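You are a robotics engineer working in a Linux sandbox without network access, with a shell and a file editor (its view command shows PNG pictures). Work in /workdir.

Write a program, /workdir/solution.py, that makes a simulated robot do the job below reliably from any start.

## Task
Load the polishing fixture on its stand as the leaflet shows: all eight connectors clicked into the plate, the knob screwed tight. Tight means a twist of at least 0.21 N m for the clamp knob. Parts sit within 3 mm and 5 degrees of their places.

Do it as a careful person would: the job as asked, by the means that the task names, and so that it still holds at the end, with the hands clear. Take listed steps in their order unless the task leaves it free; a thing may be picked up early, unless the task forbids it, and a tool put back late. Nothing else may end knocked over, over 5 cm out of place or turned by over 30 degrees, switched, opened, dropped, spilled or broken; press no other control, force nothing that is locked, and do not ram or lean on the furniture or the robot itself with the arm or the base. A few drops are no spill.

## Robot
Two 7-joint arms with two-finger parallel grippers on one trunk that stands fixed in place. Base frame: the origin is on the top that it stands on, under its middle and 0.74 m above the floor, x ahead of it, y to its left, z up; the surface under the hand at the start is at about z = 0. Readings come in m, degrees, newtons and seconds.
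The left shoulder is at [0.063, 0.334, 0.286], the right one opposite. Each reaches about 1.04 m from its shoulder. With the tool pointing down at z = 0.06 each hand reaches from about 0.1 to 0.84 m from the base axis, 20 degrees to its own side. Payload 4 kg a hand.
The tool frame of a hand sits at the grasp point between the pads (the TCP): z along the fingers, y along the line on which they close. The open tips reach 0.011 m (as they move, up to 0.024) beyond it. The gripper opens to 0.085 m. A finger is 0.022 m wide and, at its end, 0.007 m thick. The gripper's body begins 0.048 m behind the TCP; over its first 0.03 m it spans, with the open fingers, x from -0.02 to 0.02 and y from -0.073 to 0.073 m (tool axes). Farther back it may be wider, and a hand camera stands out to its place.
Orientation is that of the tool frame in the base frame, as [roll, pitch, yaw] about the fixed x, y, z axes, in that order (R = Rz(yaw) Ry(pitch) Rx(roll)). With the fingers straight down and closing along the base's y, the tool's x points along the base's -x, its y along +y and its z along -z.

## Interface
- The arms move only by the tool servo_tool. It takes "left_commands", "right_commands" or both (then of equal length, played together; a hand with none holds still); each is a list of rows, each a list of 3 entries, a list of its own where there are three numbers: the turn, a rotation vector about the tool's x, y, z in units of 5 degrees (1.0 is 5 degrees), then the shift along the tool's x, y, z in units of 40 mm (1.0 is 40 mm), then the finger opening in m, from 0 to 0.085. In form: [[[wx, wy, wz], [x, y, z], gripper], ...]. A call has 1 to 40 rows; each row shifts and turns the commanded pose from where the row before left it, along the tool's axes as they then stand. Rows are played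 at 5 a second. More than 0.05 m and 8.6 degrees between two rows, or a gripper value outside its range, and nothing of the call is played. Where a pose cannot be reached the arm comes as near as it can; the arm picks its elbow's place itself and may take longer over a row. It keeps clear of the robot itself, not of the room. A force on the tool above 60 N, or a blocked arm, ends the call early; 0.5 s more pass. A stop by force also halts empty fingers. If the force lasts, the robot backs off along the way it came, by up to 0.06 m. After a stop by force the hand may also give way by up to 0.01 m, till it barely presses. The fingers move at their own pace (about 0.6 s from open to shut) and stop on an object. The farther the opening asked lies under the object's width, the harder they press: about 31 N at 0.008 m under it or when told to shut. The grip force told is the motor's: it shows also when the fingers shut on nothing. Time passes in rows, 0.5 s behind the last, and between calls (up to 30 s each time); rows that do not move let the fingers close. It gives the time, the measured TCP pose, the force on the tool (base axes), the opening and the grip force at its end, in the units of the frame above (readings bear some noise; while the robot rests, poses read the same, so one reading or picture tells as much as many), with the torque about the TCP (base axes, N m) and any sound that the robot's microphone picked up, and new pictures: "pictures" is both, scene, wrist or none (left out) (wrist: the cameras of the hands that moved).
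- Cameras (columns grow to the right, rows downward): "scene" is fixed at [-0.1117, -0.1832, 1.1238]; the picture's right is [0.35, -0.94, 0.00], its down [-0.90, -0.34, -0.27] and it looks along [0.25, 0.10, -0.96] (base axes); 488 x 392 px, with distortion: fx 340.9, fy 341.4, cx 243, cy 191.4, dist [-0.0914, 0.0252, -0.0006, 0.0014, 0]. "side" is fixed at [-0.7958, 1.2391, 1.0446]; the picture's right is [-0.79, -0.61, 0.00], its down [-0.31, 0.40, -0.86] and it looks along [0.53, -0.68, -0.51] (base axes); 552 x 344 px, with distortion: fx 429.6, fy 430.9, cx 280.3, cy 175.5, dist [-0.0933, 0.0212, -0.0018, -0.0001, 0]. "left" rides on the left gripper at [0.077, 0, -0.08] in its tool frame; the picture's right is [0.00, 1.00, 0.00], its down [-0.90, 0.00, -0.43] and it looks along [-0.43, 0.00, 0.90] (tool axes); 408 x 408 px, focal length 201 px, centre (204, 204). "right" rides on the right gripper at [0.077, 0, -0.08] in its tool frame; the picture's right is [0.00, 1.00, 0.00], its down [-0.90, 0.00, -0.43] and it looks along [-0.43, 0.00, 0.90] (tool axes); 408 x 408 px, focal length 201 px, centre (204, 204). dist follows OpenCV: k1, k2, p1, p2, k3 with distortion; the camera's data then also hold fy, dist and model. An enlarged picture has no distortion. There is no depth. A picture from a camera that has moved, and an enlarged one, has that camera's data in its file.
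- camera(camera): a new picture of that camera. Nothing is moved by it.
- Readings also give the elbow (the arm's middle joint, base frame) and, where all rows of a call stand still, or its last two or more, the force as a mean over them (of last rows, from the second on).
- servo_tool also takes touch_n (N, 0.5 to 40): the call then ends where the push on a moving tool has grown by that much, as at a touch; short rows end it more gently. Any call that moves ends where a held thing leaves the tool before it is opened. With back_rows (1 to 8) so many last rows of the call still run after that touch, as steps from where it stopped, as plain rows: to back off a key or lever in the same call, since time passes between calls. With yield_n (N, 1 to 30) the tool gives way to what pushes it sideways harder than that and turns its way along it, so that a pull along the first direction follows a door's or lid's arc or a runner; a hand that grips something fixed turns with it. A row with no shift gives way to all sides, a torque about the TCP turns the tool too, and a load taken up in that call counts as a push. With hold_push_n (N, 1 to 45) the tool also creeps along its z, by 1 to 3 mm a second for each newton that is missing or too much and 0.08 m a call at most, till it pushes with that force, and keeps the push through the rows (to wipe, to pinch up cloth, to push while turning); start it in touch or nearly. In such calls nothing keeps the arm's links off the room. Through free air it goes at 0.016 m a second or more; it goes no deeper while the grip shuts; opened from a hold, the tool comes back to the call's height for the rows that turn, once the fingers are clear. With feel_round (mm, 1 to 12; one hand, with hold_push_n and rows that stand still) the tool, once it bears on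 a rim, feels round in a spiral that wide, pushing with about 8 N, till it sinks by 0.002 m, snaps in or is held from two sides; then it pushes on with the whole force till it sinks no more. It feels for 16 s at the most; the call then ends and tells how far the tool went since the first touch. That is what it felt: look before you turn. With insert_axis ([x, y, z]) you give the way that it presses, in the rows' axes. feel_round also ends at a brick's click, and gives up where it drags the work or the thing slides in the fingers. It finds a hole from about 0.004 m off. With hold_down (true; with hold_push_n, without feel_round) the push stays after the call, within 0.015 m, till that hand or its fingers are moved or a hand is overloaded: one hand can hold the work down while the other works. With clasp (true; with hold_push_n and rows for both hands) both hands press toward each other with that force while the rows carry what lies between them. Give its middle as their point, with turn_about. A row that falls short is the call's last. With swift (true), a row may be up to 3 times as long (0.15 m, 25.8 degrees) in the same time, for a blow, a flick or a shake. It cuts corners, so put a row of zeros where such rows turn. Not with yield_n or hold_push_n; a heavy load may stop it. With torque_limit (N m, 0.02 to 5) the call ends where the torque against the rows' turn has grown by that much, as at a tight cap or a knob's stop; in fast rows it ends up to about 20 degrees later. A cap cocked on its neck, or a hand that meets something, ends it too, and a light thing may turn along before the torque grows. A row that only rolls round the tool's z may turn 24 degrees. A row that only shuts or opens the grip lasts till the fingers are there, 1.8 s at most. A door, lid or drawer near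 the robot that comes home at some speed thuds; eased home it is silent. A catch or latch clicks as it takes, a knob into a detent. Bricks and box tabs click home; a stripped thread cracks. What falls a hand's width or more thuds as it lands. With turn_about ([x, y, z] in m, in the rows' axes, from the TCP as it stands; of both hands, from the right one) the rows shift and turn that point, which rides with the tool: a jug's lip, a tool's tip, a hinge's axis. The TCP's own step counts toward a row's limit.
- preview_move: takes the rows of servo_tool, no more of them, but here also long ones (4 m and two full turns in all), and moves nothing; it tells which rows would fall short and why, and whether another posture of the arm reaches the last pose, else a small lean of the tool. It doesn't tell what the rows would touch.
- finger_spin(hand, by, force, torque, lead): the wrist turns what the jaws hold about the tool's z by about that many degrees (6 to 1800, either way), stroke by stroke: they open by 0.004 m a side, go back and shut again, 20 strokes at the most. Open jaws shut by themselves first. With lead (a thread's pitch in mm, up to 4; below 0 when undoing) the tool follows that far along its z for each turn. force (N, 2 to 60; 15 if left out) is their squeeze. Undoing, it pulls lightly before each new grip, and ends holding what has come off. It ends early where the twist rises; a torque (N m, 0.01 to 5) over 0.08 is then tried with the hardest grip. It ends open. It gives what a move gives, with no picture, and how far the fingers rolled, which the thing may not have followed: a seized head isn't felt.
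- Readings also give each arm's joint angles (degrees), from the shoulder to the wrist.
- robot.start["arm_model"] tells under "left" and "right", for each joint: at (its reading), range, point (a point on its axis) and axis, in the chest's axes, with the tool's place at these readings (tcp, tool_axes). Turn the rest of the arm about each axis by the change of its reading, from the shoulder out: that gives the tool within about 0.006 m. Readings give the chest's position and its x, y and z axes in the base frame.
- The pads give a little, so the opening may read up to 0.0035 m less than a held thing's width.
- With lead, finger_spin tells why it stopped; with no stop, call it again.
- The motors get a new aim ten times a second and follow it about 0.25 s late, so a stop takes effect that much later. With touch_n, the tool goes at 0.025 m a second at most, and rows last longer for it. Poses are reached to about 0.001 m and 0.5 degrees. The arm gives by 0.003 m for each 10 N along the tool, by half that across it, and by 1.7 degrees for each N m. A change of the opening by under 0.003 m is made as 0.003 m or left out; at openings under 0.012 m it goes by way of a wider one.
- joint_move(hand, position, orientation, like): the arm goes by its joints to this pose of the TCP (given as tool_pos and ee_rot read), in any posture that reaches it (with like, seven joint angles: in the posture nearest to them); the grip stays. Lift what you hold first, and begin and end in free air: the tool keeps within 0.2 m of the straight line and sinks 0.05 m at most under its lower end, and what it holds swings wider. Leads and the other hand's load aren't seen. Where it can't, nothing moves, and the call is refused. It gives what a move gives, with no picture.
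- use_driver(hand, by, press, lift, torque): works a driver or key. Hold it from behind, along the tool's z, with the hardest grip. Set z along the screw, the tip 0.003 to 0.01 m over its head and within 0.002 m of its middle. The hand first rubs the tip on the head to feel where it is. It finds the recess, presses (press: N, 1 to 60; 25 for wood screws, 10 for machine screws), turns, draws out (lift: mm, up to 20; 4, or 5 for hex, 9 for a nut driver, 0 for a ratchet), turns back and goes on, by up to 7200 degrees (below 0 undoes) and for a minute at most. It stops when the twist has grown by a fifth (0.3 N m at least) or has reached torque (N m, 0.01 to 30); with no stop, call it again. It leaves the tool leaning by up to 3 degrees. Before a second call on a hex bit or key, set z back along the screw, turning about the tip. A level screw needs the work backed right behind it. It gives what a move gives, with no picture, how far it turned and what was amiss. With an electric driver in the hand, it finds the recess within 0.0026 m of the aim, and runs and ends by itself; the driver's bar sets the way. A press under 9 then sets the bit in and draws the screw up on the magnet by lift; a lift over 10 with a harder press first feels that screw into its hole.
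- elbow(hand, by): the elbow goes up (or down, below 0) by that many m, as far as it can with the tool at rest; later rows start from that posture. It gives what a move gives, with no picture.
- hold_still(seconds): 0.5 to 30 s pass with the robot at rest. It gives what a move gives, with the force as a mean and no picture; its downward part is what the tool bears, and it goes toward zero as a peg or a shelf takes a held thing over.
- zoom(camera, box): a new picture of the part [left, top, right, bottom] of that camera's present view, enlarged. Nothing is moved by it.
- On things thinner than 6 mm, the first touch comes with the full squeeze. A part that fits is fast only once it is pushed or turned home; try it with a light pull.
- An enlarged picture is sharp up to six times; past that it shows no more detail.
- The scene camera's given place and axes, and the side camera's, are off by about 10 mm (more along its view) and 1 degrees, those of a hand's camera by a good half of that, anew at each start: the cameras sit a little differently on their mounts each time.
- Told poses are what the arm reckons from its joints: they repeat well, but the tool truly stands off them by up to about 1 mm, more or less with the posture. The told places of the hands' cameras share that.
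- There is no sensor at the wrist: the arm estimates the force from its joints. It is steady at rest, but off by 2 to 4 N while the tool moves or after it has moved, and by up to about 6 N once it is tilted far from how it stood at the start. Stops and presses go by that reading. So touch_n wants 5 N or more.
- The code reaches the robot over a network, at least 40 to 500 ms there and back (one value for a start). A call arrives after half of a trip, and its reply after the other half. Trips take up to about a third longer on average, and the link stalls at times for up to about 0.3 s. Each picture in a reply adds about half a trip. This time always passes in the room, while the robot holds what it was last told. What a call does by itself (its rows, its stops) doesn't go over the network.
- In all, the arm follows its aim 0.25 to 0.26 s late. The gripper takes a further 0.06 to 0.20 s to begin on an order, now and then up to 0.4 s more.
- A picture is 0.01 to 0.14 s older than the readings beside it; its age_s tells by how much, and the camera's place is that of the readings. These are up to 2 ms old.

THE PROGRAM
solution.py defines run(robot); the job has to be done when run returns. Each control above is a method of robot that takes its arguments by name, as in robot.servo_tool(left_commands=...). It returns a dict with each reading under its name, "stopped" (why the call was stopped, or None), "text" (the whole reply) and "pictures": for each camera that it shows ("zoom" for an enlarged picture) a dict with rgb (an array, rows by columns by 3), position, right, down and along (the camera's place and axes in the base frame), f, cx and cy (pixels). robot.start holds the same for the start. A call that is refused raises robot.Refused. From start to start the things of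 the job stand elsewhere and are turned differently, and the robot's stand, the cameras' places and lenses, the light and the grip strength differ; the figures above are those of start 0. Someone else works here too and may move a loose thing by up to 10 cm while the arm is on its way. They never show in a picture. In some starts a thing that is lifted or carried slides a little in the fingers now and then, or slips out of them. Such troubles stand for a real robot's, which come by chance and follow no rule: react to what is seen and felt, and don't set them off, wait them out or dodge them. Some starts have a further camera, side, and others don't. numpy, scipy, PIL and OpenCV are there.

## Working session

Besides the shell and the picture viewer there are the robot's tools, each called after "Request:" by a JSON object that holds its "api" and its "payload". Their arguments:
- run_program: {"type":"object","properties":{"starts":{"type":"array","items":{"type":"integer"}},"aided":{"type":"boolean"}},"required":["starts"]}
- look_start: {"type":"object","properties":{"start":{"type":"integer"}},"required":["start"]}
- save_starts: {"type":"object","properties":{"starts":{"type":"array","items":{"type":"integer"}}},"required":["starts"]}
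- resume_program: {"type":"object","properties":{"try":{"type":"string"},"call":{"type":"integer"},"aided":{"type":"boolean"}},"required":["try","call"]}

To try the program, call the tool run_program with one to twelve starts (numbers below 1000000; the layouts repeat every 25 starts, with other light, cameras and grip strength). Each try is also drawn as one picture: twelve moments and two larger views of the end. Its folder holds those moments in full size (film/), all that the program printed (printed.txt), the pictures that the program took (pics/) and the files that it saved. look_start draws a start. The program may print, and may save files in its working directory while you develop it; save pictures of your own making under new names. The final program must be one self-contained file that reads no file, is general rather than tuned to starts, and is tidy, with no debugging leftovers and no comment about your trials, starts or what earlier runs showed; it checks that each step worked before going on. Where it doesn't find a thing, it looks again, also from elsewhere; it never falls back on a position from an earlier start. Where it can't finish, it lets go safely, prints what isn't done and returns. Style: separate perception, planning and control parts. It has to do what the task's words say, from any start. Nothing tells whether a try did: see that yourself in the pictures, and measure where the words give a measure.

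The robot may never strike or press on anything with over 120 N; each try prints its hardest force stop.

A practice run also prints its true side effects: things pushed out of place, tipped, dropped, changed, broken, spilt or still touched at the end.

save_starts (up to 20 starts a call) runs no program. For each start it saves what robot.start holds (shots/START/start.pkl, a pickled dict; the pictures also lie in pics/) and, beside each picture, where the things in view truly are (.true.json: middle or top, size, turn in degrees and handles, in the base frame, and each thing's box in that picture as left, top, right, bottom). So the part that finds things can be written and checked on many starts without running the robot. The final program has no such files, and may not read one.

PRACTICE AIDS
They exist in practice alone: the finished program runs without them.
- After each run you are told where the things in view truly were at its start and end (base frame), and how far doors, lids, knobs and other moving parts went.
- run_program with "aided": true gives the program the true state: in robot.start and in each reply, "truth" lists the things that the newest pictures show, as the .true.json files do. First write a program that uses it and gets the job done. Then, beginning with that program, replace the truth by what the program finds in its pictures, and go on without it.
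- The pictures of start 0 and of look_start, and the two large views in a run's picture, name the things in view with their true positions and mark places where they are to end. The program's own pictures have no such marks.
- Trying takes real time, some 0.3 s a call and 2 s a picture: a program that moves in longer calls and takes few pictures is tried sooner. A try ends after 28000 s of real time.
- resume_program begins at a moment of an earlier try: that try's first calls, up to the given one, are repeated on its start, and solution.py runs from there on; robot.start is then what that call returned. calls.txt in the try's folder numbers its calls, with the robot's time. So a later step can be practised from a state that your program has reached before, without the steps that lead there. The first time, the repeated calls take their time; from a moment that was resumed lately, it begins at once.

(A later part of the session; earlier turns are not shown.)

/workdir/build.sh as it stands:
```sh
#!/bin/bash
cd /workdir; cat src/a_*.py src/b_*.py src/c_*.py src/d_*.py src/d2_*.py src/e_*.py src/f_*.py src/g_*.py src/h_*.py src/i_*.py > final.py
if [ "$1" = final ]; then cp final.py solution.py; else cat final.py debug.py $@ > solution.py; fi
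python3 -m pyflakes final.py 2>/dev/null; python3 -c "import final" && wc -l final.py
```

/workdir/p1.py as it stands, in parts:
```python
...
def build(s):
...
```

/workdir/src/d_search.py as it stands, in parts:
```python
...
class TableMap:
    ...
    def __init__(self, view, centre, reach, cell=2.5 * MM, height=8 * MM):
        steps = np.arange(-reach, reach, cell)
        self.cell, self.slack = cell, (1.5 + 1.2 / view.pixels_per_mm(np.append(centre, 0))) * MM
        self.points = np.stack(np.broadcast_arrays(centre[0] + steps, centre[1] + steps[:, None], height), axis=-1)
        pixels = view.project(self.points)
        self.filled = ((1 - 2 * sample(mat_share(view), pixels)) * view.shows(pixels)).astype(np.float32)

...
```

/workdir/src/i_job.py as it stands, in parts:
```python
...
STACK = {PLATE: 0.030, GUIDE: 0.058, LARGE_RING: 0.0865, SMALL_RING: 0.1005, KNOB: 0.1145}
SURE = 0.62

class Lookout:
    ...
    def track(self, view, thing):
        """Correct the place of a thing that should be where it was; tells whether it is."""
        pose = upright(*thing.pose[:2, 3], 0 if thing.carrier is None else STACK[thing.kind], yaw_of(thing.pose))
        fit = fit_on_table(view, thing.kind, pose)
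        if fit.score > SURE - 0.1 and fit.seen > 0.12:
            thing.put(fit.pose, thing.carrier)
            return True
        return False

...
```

```bash
cd /workdir && cat runs/011_start0/debug.txt | cut -c1-260 | head -40; ls runs/011_start0; sed -i 's/np.append(centre, 0)/np.append(centre[:2], 0)/' src/d_search.py; wc -l src/*.py
```

```text
[2 t0] mount 0.95 [0.19 1.09 2.33]
[4 t0]   fit#2 stand [256.93   0.14  -0.7 ] d[ 1.93  0.14 -0.7 ] y90.1 s0.75/0.76
[5 t0]   fit#3 connector holder [ 320.29 -178.81   -0.08] d[ 0.29 -1.31 -0.08] y68.3 s0.89/1.00
[6 t0]   fit#4 polishing plate [222.34 238.98   0.19] d[-0.16 -1.02  0.19] y31.9 s1.00/0.51
[7 t0]   fit#5 clamp knob [ 231.58 -257.11    0.01] d[-0.92  0.39  0.01] y-0.0 s0.18/0.75
[9 t0] mount 0.99 [-2.92  3.66  5.8 ]
[11 t0]   fit#7 connector holder [ 218.49 -193.35   -0.42] d[-1.51 -0.85 -0.42] y93.6 s0.81/1.00
[12 t0]   fit#8 large ring weight [ 296.83 -410.36   -0.37] d[-0.67 -0.36 -0.37] y0.0 s0.90/1.00
[13 t0] drift 0.82
[15 t0]   fit#11 boot guide [198.06 452.22  -0.06] d[-1.94  4.72 -0.06] y33.3 s0.56/1.00
[16 t0]   fit#12 small ring weight [  12.55 -188.6     0.04] d[0.05 1.4  0.04] y-0.0 s0.96/1.00
[17 t0]   fit#13 clamp knob [ 511.03 -364.6    -0.08] d[-3.97  2.9  -0.08] y-0.0 s0.15/1.00
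[19 t14]   joint l  [273.9 632.7 446.9] F[ 1.1 -3.   1.2] g85.1 dq3 q[-52. -10.   2.  95.   1.  70.  -1.]   
[20 t22]   joint r  [ 273.6 -633.1  446.9] F[ 2.3  2.1 -0.9] g85.1 dq3 q[-52. -10.   2.  95.   1.  70.  -0.]   
[22 t22]   fit#16 boot guide [198.06 452.21  -0.04] d[-1.94  4.71 -0.04] y33.3 s0.55/1.00
[23 t22]   fit#17 clamp knob [121.97 -58.55  -0.05] d[-0.53  1.45 -0.05] y0.0 s0.73/1.00
[24 t26]   joint r  [ 413.  -294.3  317.6] F[ 1.6  1.9 -0.3] g85.1 dq1 q[ -6.  12.  -1.  92. -12.  84. -53.]   
[25 t26] PRINT Traceback (most recent call last):
  File "solution.py", line 1752, in run
    try: _run(_Robot(robot))
         ~~~~^^^^^^^^^^^^^^^
  File "solution.py", line 1693, in run
    Job(robot).run()
    ~~~~~~~~~~~~~~^^
  File "solution.py", line 1671, in run
    self.lookout.survey()
    ~~~~~~~~~~~~~~~~~~~^^
  File "solution.py", line 1727, in g
    r = f(*a, **k)
  File "solution.py", line 1413, in survey
    self.seek()
    ~~~~~~~~~^^
  File "solution.py", line 1434, in seek
    self.scan(viewpoint[0].camera, spot, 0.3)
    ~~~~~~~~~^^^^^^^^^^^^^^^^^^^^^^^^^^^^^^^^
  File "solution.py", line 1384, in scan
    table = TableMap(camera.look(), centre, reach)
  File "solution.py", line 462, in __init__
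    self.cell, self.slack = cell, (1.5 + 1.2 / view.pixels_per_mm(np.append(centre, 0))) * MM
                                               ~~~~~~~~~~~~~~~~~~^^^^^^^^^^^^^^^^^^^^^^
calls.txt
debug.txt
film
film.png
log.pkl
pics
printed.txt
solution.py
  121 src/a_geom.py
  201 src/b_view.py
  121 src/c_parts.py
   88 src/d2_conn.py
  121 src/d_search.py
   42 src/e_world.py
  250 src/f_arm.py
  267 src/g_plan.py
  140 src/h_control.py
  344 src/i_job.py
 1695 total
```

```bash
cd /workdir && sed -i 's/^SURE = 0.62/SURE = 0.5/; s/fit.score > SURE - 0.1 and/fit.score > SURE - 0.05 and/' src/i_job.py && ./build.sh
```

```text
1695 final.py
```

Request:
{"api": "run_program", "payload": {"starts": [0,3]}}

```text
start 0: the program ran to its end; ended at 220 s after 185 calls; force stops 0; side effects: wp plug6 is still touched; picture: runs/012_start0/film.png
truly, at the start (base frame, m): polishing plate middle [0.221, 0.239, 0.047], turned 32.0 degrees; boot guide middle [0.197, 0.452, 0.015], turned -12.0 degrees; large ring weight middle [0.296, -0.411, 0.007], turned -36.0 degrees; small ring weight middle [0.011, -0.189, 0.007], turned -132.0 degrees; cured connector middle [0.213, -0.131, 0.036], turned -86.0 degrees; cured connector middle [0.216, -0.173, 0.036], turned -86.0 degrees; cured connector middle [0.219, -0.215, 0.036], turned -86.0 degrees; cured connector middle [0.221, -0.257, 0.036], turned -86.0 degrees; cured connector middle [0.341, -0.121, 0.036], turned -112.0 degrees; cured connector middle [0.326, -0.16, 0.036], turned -112.0 degrees; cured connector middle [0.31, -0.199, 0.036], turned -112.0 degrees; cured connector middle [0.295, -0.238, 0.036], turned -112.0 degrees; clamp knob middle [0.121, -0.059, 0.009], turned -91.0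 degrees; leaflet middle [0.509, -0.003, 0.133], turned -93.0 degrees; far connector holder middle [0.318, -0.179, 0.009], turned -112.0 degrees; near connector holder middle [0.217, -0.194, 0.009], turned -86.0 degrees
truly, at the end (base frame, m): polishing plate middle [0.267, 0.009, 0.082], turned 110.0 degrees; boot guide middle [0.197, 0.452, 0.015], turned -12.0 degrees; large ring weight middle [0.296, -0.411, 0.007], turned -36.0 degrees; small ring weight middle [0.011, -0.189, 0.007], turned -132.0 degrees; cured connector middle [0.213, -0.131, 0.036], turned -86.0 degrees; cured connector middle [0.216, -0.173, 0.036], turned -86.0 degrees; cured connector middle [0.219, -0.215, 0.036], turned -86.0 degrees; cured connector middle [0.221, -0.257, 0.036], turned -86.0 degrees; cured connector middle [0.298, -0.03, 0.069], turned -70.0 degrees; cured connector middle [0.268, 0.054, 0.058], turned -72.0 degrees; cured connector middle [0.31, 0.022, 0.181], turned -89.0 degrees; cured connector middle [0.295, -0.238, 0.036], turned -112.0 degrees; clamp knob middle [0.121, -0.059, 0.009], turned -91.0 degrees; leaflet middle [0.509, -0.003, 0.133], turned -93.0 degrees; far connector holder middle [0.318, -0.179, 0.009], turned -112.0 degrees; near connector holder middle [0.217, -0.194, 0.009], turned -86.0 degrees
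Setback: the connector doesn't click.
Setback: the connector doesn't click.
Setback: the connector doesn't click.
Setback: the connector doesn't click.
Setback: the connector doesn't click.
Not done: the connector doesn't click.
end {'calls': 185, 't': 220.5, 'pics': 51}

start 3: the program ran to its end; ended at 474 s after 325 calls; force stops 0; side effects: none; picture: runs/012_start3/film.png
truly, at the start (base frame, m): polishing plate middle [0.213, 0.188, 0.047], turned 156.0 degrees; boot guide middle [0.264, 0.451, 0.015], turned 110.0 degrees; large ring weight middle [0.281, -0.431, 0.007], turned 53.0 degrees; small ring weight middle [0.486, -0.26, 0.007], turned -78.0 degrees; cured connector middle [0.161, -0.05, 0.036], turned -86.0 degrees; cured connector middle [0.164, -0.092, 0.036], turned -86.0 degrees; cured connector middle [0.167, -0.134, 0.036], turned -86.0 degrees; cured connector middle [0.323, -0.126, 0.036], turned -88.0 degrees; cured connector middle [0.325, -0.168, 0.036], turned -88.0 degrees; cured connector middle [0.326, -0.21, 0.036], turned -88.0 degrees; cured connector middle [0.328, -0.252, 0.036], turned -88.0 degrees; clamp knob middle [0.339, 0.158, 0.009], turned -15.0 degrees; leaflet middle [0.492, 0.058, 0.133], turned -88.0 degrees; far connector holder middle [0.326, -0.189, 0.009], turned -88.0 degrees; near connector holder middle [0.166, -0.113, 0.009], turned -86.0 degrees
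truly, at the end (base frame, m): polishing plate middle [0.255, -0.001, 0.077], turned 90.0 degrees; boot guide middle [0.255, 0.0, 0.073], turned 45.0 degrees; large ring weight middle [0.256, 0.0, 0.095], turned 67.0 degrees; small ring weight middle [0.256, 0.0, 0.109], turned -33.0 degrees; cured connector middle [0.211, -0.019, 0.061], turned -91.0 degrees; cured connector middle [0.211, 0.018, 0.061], turned -90.0 degrees; cured connector middle [0.237, 0.044, 0.061], turned -90.0 degrees; cured connector middle [0.237, -0.045, 0.061], turned -91.0 degrees; cured connector middle [0.299, -0.019, 0.061], turned -91.0 degrees; cured connector middle [0.3, 0.017, 0.061], turned -90.0 degrees; cured connector middle [0.274, 0.044, 0.061], turned -90.0 degrees; clamp knob middle [0.357, 0.219, 0.009], turned 33.0 degrees
Setback: the polishing plate isn't where it was.
The clamp knob isn't seen in its place.
end {'calls': 325, 't': 474.2, 'pics': 97}
```

```bash
cd /workdir
grep -v "joint\|mount" runs/012_start0/debug.txt | cut -c1-200 | sed -n 12,135p
```

```text
[27 t28]   fit#19 clamp knob [119.55 -57.65   0.  ] d[-0.45 -0.15  0.  ] y0.0 s0.52/1.00
[27 t28] WORLD [('stand', [0.257, 0.0], 90), ('connector holder', [0.32, -0.179], 68), ('polishing plate', [0.222, 0.239], 32), ('connector holder', [0.218, -0.193], 94), ('large ring weight', [0.297,
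[27 t28] PICK polishing plate right y0 t0 c0 [222.36 239.     0.19]
[30 t32]   fit#21 polishing plate [220.88 239.03   0.55] d[-1.48  0.03  0.55] y31.8 s0.97/1.06
[32 t34]   servo r  [221.3 239.  127.8] F[1.  1.7 0.7] g36.5   
[33 t34]   fit#22 polishing plate [220.81 238.94   0.73] d[-0.07 -0.08  0.73] y31.9 s0.95/1.03
[34 t37]   servo r {'touch_n': 9} [220.7 238.3  65.9] F[ 0.4  0.9 -0.1] g36.5   
[35 t38]   servo r  [220.3 238.4  66. ] F[-0.7  1.4  0.6] g12.0   
[36 t41]   servo r  [220.9 237.4 211.8] F[ 0.8  2.5 -4.9] g12.0   
[36 t41] PLACE polishing plate right y0 t0 c0 [256.94   0.16  29.31] 
[38 t45]   held#23 polishing plate d[-0.06  0.14  0.18] r[-0.09 -0.09 -0.04] s0.91/0.83 at [256.57   0.95 145.05]
[38 t45]   fit#23 stand [255.26  -0.06  -0.11] d[-1.68 -0.23 -0.11] y90.1 s1.00/0.17
[40 t47]   servo r  [255.1  -1.6 119.5] F[ 1.3  1.3 -5.2] g12.0   
[41 t47]   held#24 polishing plate d[ 0.11 -0.01  0.02] r[-0.09  0.06  0.04] s0.94/0.83 at [255.12  -0.6   54.04]
[41 t47]   fit#24 stand [255.3    0.18  -0.32] d[ 0.04  0.24 -0.32] y90.0 s1.00/0.18
[42 t48]   servo r  [255.   -0.4 108.5] F[ 1.   1.8 -5.1] g12.0   
[43 t50]   servo r {'touch_n': 9} [255.    0.1  96.1] F[ 0.5  2.3 -4.8] g12.0 stopped in row 5 (right hand): the force on the tool changed by as much as was asked; the commanded pose now lies on the r
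[44 t52]   servo r  [255.    0.1  96.1] F[ 0.5  2.1 -1.2] g36.5   
[45 t53]   servo r  [254.5  -0.6 210.9] F[-0.3 -0.5 -1.4] g36.5   
[46 t53]   fit#25 polishing plate [255.59   0.85  30.63] d[0.29 0.67 0.63] y90.1 s0.97/1.07
[46 t53] PICK connector right y0 t0 c1 [ 343.58 -120.25    7.94]
[49 t56]   fit#27 connector holder [ 318.26 -179.11   -0.02] d[-2.01 -0.32 -0.02] y68.2 s0.89/1.00
[51 t58]   servo r  [ 341.3 -120.7   96.3] F[0.2 0.1 1.3] g17.6   
[52 t58]   fit#28 connector holder [ 318.57 -178.87    0.13] d[0.3  0.24 0.13] y68.2 s0.81/0.83
[53 t61]   servo r {'touch_n': 9} [ 342.2 -120.4   48.1] F[0.9 1.1 0.7] g17.3   
[54 t62]   servo r  [ 342.2 -120.4   48.2] F[1.1 1.1 0.6] g8.0   
[55 t64]   servo r  [ 341.1 -120.5  186.6] F[-0.5  1.3 -1.1] g8.0   
[55 t64] PLACE connector right y0 t0 c4 [274.08 -43.45  33.63] 
[57 t66]   held#29 connector d[-1.29  0.26  0.5 ] r[ 0.03 -1.54  0.01] s0.62/0.42 at [273.83 -44.45 145.13]
[57 t66]   fit#29 polishing plate [255.7    0.68  30.42] d[ 0.1  -0.17  0.42] y90.2 s1.00/1.09
[59 t68]   servo r  [274.7 -43.2  98.3] F[-0.1  1.5 -1.2] g8.0   
[60 t68]   held#30 connector d[-0.25 -0.22  0.46] r[-0.01  0.84 -0.02] s0.62/0.42 at [274.53 -43.74  57.25]
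[60 t68]   fit#30 polishing plate [255.5    0.87  30.79] d[-0.2   0.19  0.79] y90.2 s0.96/1.01
[61 t69]   servo r  [274.1 -42.6  88.5] F[ 1.5  0.1 -0.6] g8.0   
[62 t70]   servo r {'touch_n': 13} [274.3 -43.2  83.1] F[ 0.6  0.8 -0.6] g8.0 stopped in row 4 (right hand): the force on the tool changed by as much as was asked; the commanded pose now lies on the r
[63 t88]   servo r {'hold_push_n': 12, 'feel_round': 4, 'insert_axis': [-0.006981260297961551, 0.0017452858334771914, 0.9999741076557991]} [272.5 -42.8  76.4] F[-1.2  0.5  9.9] g8.0  ['the right tool 
[64 t89]   servo r  [273.  -42.9  75.9] F[-0.7 -3.1 22.2] g8.0   
[65 t90]   servo r  [273.1 -43.3  75.7] F[-1.3 -4.8 28.9] g8.0   
[66 t91]   servo r  [273.3 -43.8  74.4] F[-1.7 -6.  32.1] g8.0   
[67 t92]   servo r  [273.2 -43.4  69.2] F[-0.8 -3.1 26.4] g8.0  ['heard: snap'] 
[68 t93]   servo r  [273.2 -43.3  69.4] F[-1.8  1.9 11.8] g8.0   
[69 t94]   servo r  [273.  -43.1  69.6] F[0.5 1.1 1.4] g16.8   
[70 t96]   servo r  [273.2 -44.3 181.7] F[ 2.1  0.3 -0.8] g16.8   
[71 t96] PICK connector right y0 t0 c1 [ 326.37 -159.37    8.13]
[74 t99]   fit#33 connector holder [ 318.11 -179.24   -0.28] d[-0.46 -0.37 -0.28] y68.2 s0.90/0.97
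[76 t101]   servo r  [ 325.7 -159.7   95.1] F[ 0.2  1.9 -1.7] g16.8   
[77 t101]   fit#34 connector holder [ 318.18 -179.2    -0.13] d[ 0.08  0.04 -0.13] y68.2 s0.90/0.87
[78 t104]   servo r {'touch_n': 9} [ 326.1 -159.6   48.5] F[1.4 0.5 1.2] g16.8   
[79 t106]   servo r  [ 326.1 -159.6   48.6] F[1.1 0.5 1.4] g8.0   
[80 t108]   servo r  [ 326.9 -159.8  185.3] F[-1.1  0.3 -1.6] g8.0   
[80 t108] PLACE connector right y0 t0 c4 [273.75  45.26  33.79] 
[82 t110]   held#35 connector d[-0.55  0.34  0.24] r[ 0.02 -1.36  0.  ] s0.66/0.45 at [273.44  44.94 144.83]
[82 t110]   fit#35 polishing plate [255.3    0.74  30.69] d[-0.2  -0.13  0.69] y89.1 s1.00/0.71
[84 t112]   servo r  [274.1  44.2  98.5] F[2.6 1.9 0. ] g8.0   
[85 t112]   held#36 connector d[  5.57   0.   -10.51] r[-0. 30. -0.] s0.00/0.00 at [274.66  49.8   68.18]
[85 t112]   fit#36 polishing plate [255.08   0.73  30.76] d[-0.22 -0.    0.76] y89.1 s0.98/0.44
[86 t113]   servo r  [273.4  44.1  88.4] F[1.5 1.7 1.2] g8.0   
[87 t114]   servo r  [273.2  45.1  88.6] F[2.1 1.7 0.5] g8.0   
[88 t115]   servo r {'touch_n': 13} [274.4  45.3  84.2] F[0.6 0.8 1.5] g8.0 stopped in row 5 (right hand): the force on the tool changed by as much as was asked; the commanded pose now lies on the row
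[89 t119]   servo r {'hold_push_n': 12, 'feel_round': 4, 'insert_axis': [-0.033155178388526274, -0.003488732310722666, 0.99944412694902]} [272.8  43.8  78.4] F[1.7 1.8 0.6] g8.0 stopped in row 2 (righ
[90 t120]   servo r  [272.8  43.9  78.2] F[-0.2 -1.4 12.7] g8.0   
[91 t121]   servo r  [272.9  44.3  77. ] F[-0.4 -1.1 14.2] g8.0   
[92 t122]   servo r  [273.1  44.6  76.6] F[-0.6 -2.1 18.2] g8.0   
[93 t123]   servo r  [272.9  44.8  73. ] F[-0.6 -0.7 14. ] g8.0  ['heard: snap'] 
[94 t124]   servo r  [272.8  44.7  73.2] F[ 0.7  1.8 -0.5] g8.0   
[95 t125]   servo r  [272.8  45.3  73. ] F[ 0.2  1.5 -1.2] g16.8   
[96 t127]   servo r  [273.1  45.  186.8] F[ 0.2  2.9 -1.7] g16.8   
[97 t127] PICK connector right y270 t0 c4 [ 310.39 -198.7     7.87]
[99 t132]   fit#38 clamp knob [119.55 -57.65   0.  ] d[0. 0. 0.] y0.0 s0.00/0.00
[100 t132]   fit#39 connector holder [ 317.98 -178.6    -0.18] d[-0.2   0.6  -0.18] y68.2 s0.92/1.00
[102 t134]   servo r  [ 309.6 -199.    95.1] F[2.4 1.7 0.7] g16.8   
[103 t134]   fit#40 connector holder [ 318.17 -179.27   -0.35] d[ 0.19 -0.67 -0.35] y68.2 s0.93/1.00
[104 t137]   servo r {'touch_n': 9} [ 311.3 -198.    48.1] F[1.1 1.  1. ] g16.8   
[105 t138]   servo r  [ 311.3 -198.    48.2] F[0.8 1.2 0.8] g9.1   
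[106 t140]   servo r  [ 310.5 -198.6  185.7] F[-0.8  2.2 -0.7] g9.1   
[106 t140] PLACE connector right y270 t0 c4 [299.71  18.39  33.76] 
[108 t142]   held#41 connector d[-2.37 -0.14  2.14] r[-0.02 -7.48  0.04] s0.40/0.45 at [295.88  18.8  143.1 ]
[108 t142]   fit#41 polishing plate [254.81   0.69  30.88] d[-0.27 -0.04  0.88] y90.4 s0.94/0.77
[110 t144]   servo r  [300.   19.5  97.8] F[0.1 2.1 0. ] g9.1   
[111 t144]   held#42 connector d[-1.69  0.3   1.17] r[ 0.02 -3.08  0.  ] s0.43/0.42 at [297.66  19.07  56.07]
[111 t144]   fit#42 polishing plate [254.94   0.31  31.01] d[ 0.14 -0.38  1.01] y90.3 s0.95/0.45
[112 t145]   servo r  [299.2  19.5  90.6] F[ 1.2  1.8 -0.2] g8.8   
[113 t145]   held#43 connector d[-0.95 -0.36  1.02] r[-0.04 -2.43  0.02] s0.33/0.41 at [298.3   19.48  47.74]
[113 t145]   fit#43 polishing plate [254.76   0.61  30.92] d[-0.19  0.3   0.92] y90.3 s0.94/0.41
[114 t146]   servo r  [299.1  19.5  89.5] F[ 1.3  1.4 -0.4] g8.8   
[115 t148]   servo r {'touch_n': 13} [301.4  20.9  82.4] F[-0.6  0.6  6.7] g9.1 stopped in row 5 (right hand): the force on the tool changed by as much as was asked; the commanded pose now lies on the
[116 t149]   servo r  [301.6  21.   82.3] F[-2.4 -2.1 19.3] g9.1   
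[117 t150]   servo r  [302.4  21.4  81.5] F[-1.9 -2.6 22.3] g9.1   
[118 t151]   servo r  [305.1  22.7  78.1] F[ 3.5  1.5 17.5] g9.1   
[119 t152]   servo r  [305.4  22.9  78. ] F[ 2.9 -0.1 23.8] g9.1   
[120 t153]   servo r  [305.5  23.   78. ] F[ 3.7 -0.3 27.5] g9.1   
[121 t154]   servo r  [305.8  23.2  78. ] F[ 3.3 -1.1 31.4] g9.1   
[122 t155]   servo r  [306.5  24.   76.9] F[ 4.  -1.6 36.2] g9.6   
[123 t156]   servo r  [306.9  24.5  76.2] F[ 3.6 -2.1 38.8] g9.6   
[124 t157]   servo r  [307.9  25.3  73.7] F[ 5.  -1.5 39.2] g9.1   
[125 t158]   servo r  [308.   25.6  73.6] F[ 4.3 -1.5 44.2] g9.1   
[126 t159]   servo r  [308.2  26.3  68.2] F[ 5.1  1.4 36.6] g9.1   
[127 t160]   servo r  [308.2  26.9  68.2] F[0.4 0.9 6.3] g8.8   
[128 t162]   servo r  [308.3  26.4 184.1] F[ 0.5  2.2 -1.1] g8.8   
[128 t162] PRINT Setback: the connector doesn't click.
[128 t162] PLACE connector right y270 t0 c4 [299.01  19.22  33.92] 
[130 t163]   held#44 connector d[-6.34  0.   -6.99] r[-0.01 -9.96  0.02] s0.30/0.29 at [289.72  19.09 151.07]
[130 t163]   fit#44 polishing plate [257.01   0.39  30.19] d[ 2.25 -0.22  0.19] y94.8 s0.21/0.81
[132 t165]   servo r  [299.2  19.9  99.9] F[-0.3  2.  -0.3] g8.8   
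[133 t165]   held#45 connector d[-6.06  0.   -7.61] r[-0.   -8.75  0.  ] s0.30/0.30 at [292.66  19.5   65.38]
[133 t165]   fit#45 polishing plate [257.7    0.18  30.1 ] d[ 2.94 -0.43  0.1 ] y90.2 s0.17/0.47
[134 t167]   servo r  [299.3  19.7  89.1] F[-1.9  1.2  0.4] g8.8   
[135 t168]   servo r {'touch_n': 13} [300.1  18.9  72.3] F[ 0.5 -0.5  5.1] g8.8   
[136 t170]   servo r  [300.9  19.4  71.8] F[ 1.  -3.  16.1] g8.8   
[137 t171]   servo r  [301.   19.4  71.8] F[ 1.6 -2.7 20.6] g8.8   
[138 t172]   servo r  [301.1  19.4  71.7] F[ 0.7 -4.  24.7] g8.8   
[139 t172]   servo r  [301.2  19.4  71.7] F[ 0.  -5.4 31.4] g8.8   
[140 t173]   servo r  [301.4  19.6  71.6] F[-0.3 -6.6 35.3] g8.8   
[141 t174]   servo r  [301.7  20.3  71.3] F[-0.1 -7.2 40.3] g8.8   
[142 t175]   servo r  [302.6  21.2  70.2] F[ 2.1 -4.9 40.6] g9.1   
[143 t177]   servo r  [301.9  21.7  70.4] F[2.7 1.  2.4] g9.1   
[144 t178]   servo r  [301.6  21.  186.4] F[ 1.1  1.8 -0.9] g8.8   
[144 t178] PRINT Setback: the connector doesn't click.
[144 t178] PLACE connector right y270 t0 c4 [299.01  19.22  33.92] 
[146 t180]   held#46 connector d[-6.04 -0.52 -9.13] r[  0.02 -11.19  -0.04] s0.39/0.33 at [290.23  19.69 153.57]
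[146 t180]   fit#46 polishing plate [254.1    0.86  30.15] d[-0.66  0.25  0.15] y92.2 s0.14/0.77
[148 t182]   servo r  [299.2  19.4  98.8] F[ 1.3  0.1 -0.8] g8.8   
[149 t182]   held#47 connector d[-7.49 -0.6  -7.55] r[ -0.02 -11.23   0.  ] s0.39/0.35 at [291.23  19.5   64.14]
[149 t182]   fit#47 polishing plate [253.41   2.37  29.82] d[-1.35  1.76 -0.18] y88.7 s0.14/0.43
```

View /workdir/runs/012_start0/film.png

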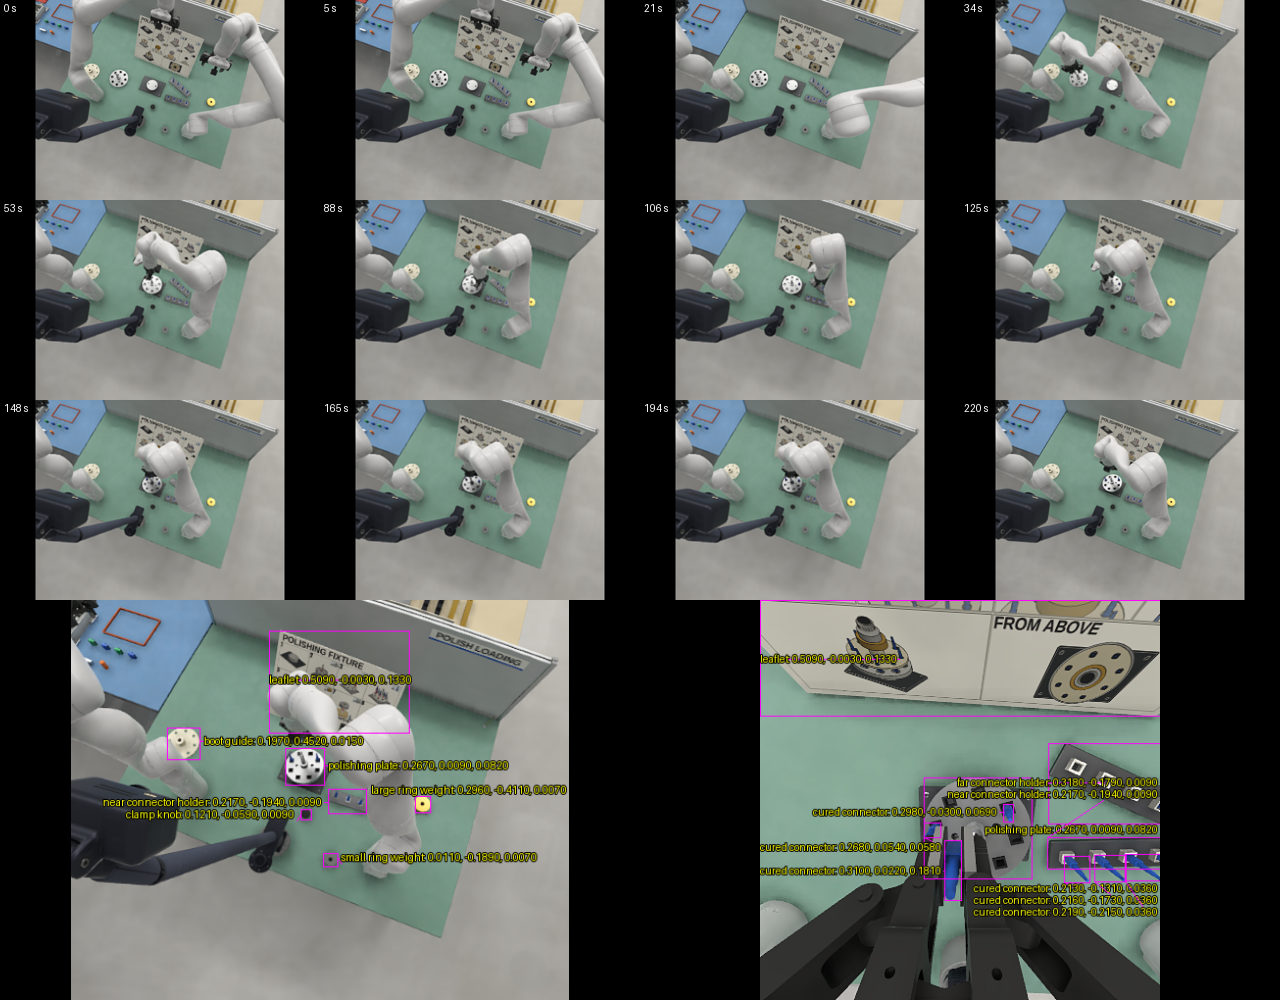

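```bash
cd /workdir && wc -l src/*.py debug.py
```

```text
  121 src/a_geom.py
  201 src/b_view.py
  121 src/c_parts.py
   88 src/d2_conn.py
  121 src/d_search.py
   42 src/e_world.py
  250 src/f_arm.py
  267 src/g_plan.py
  140 src/h_control.py
  344 src/i_job.py
   59 debug.py
 1754 total
```

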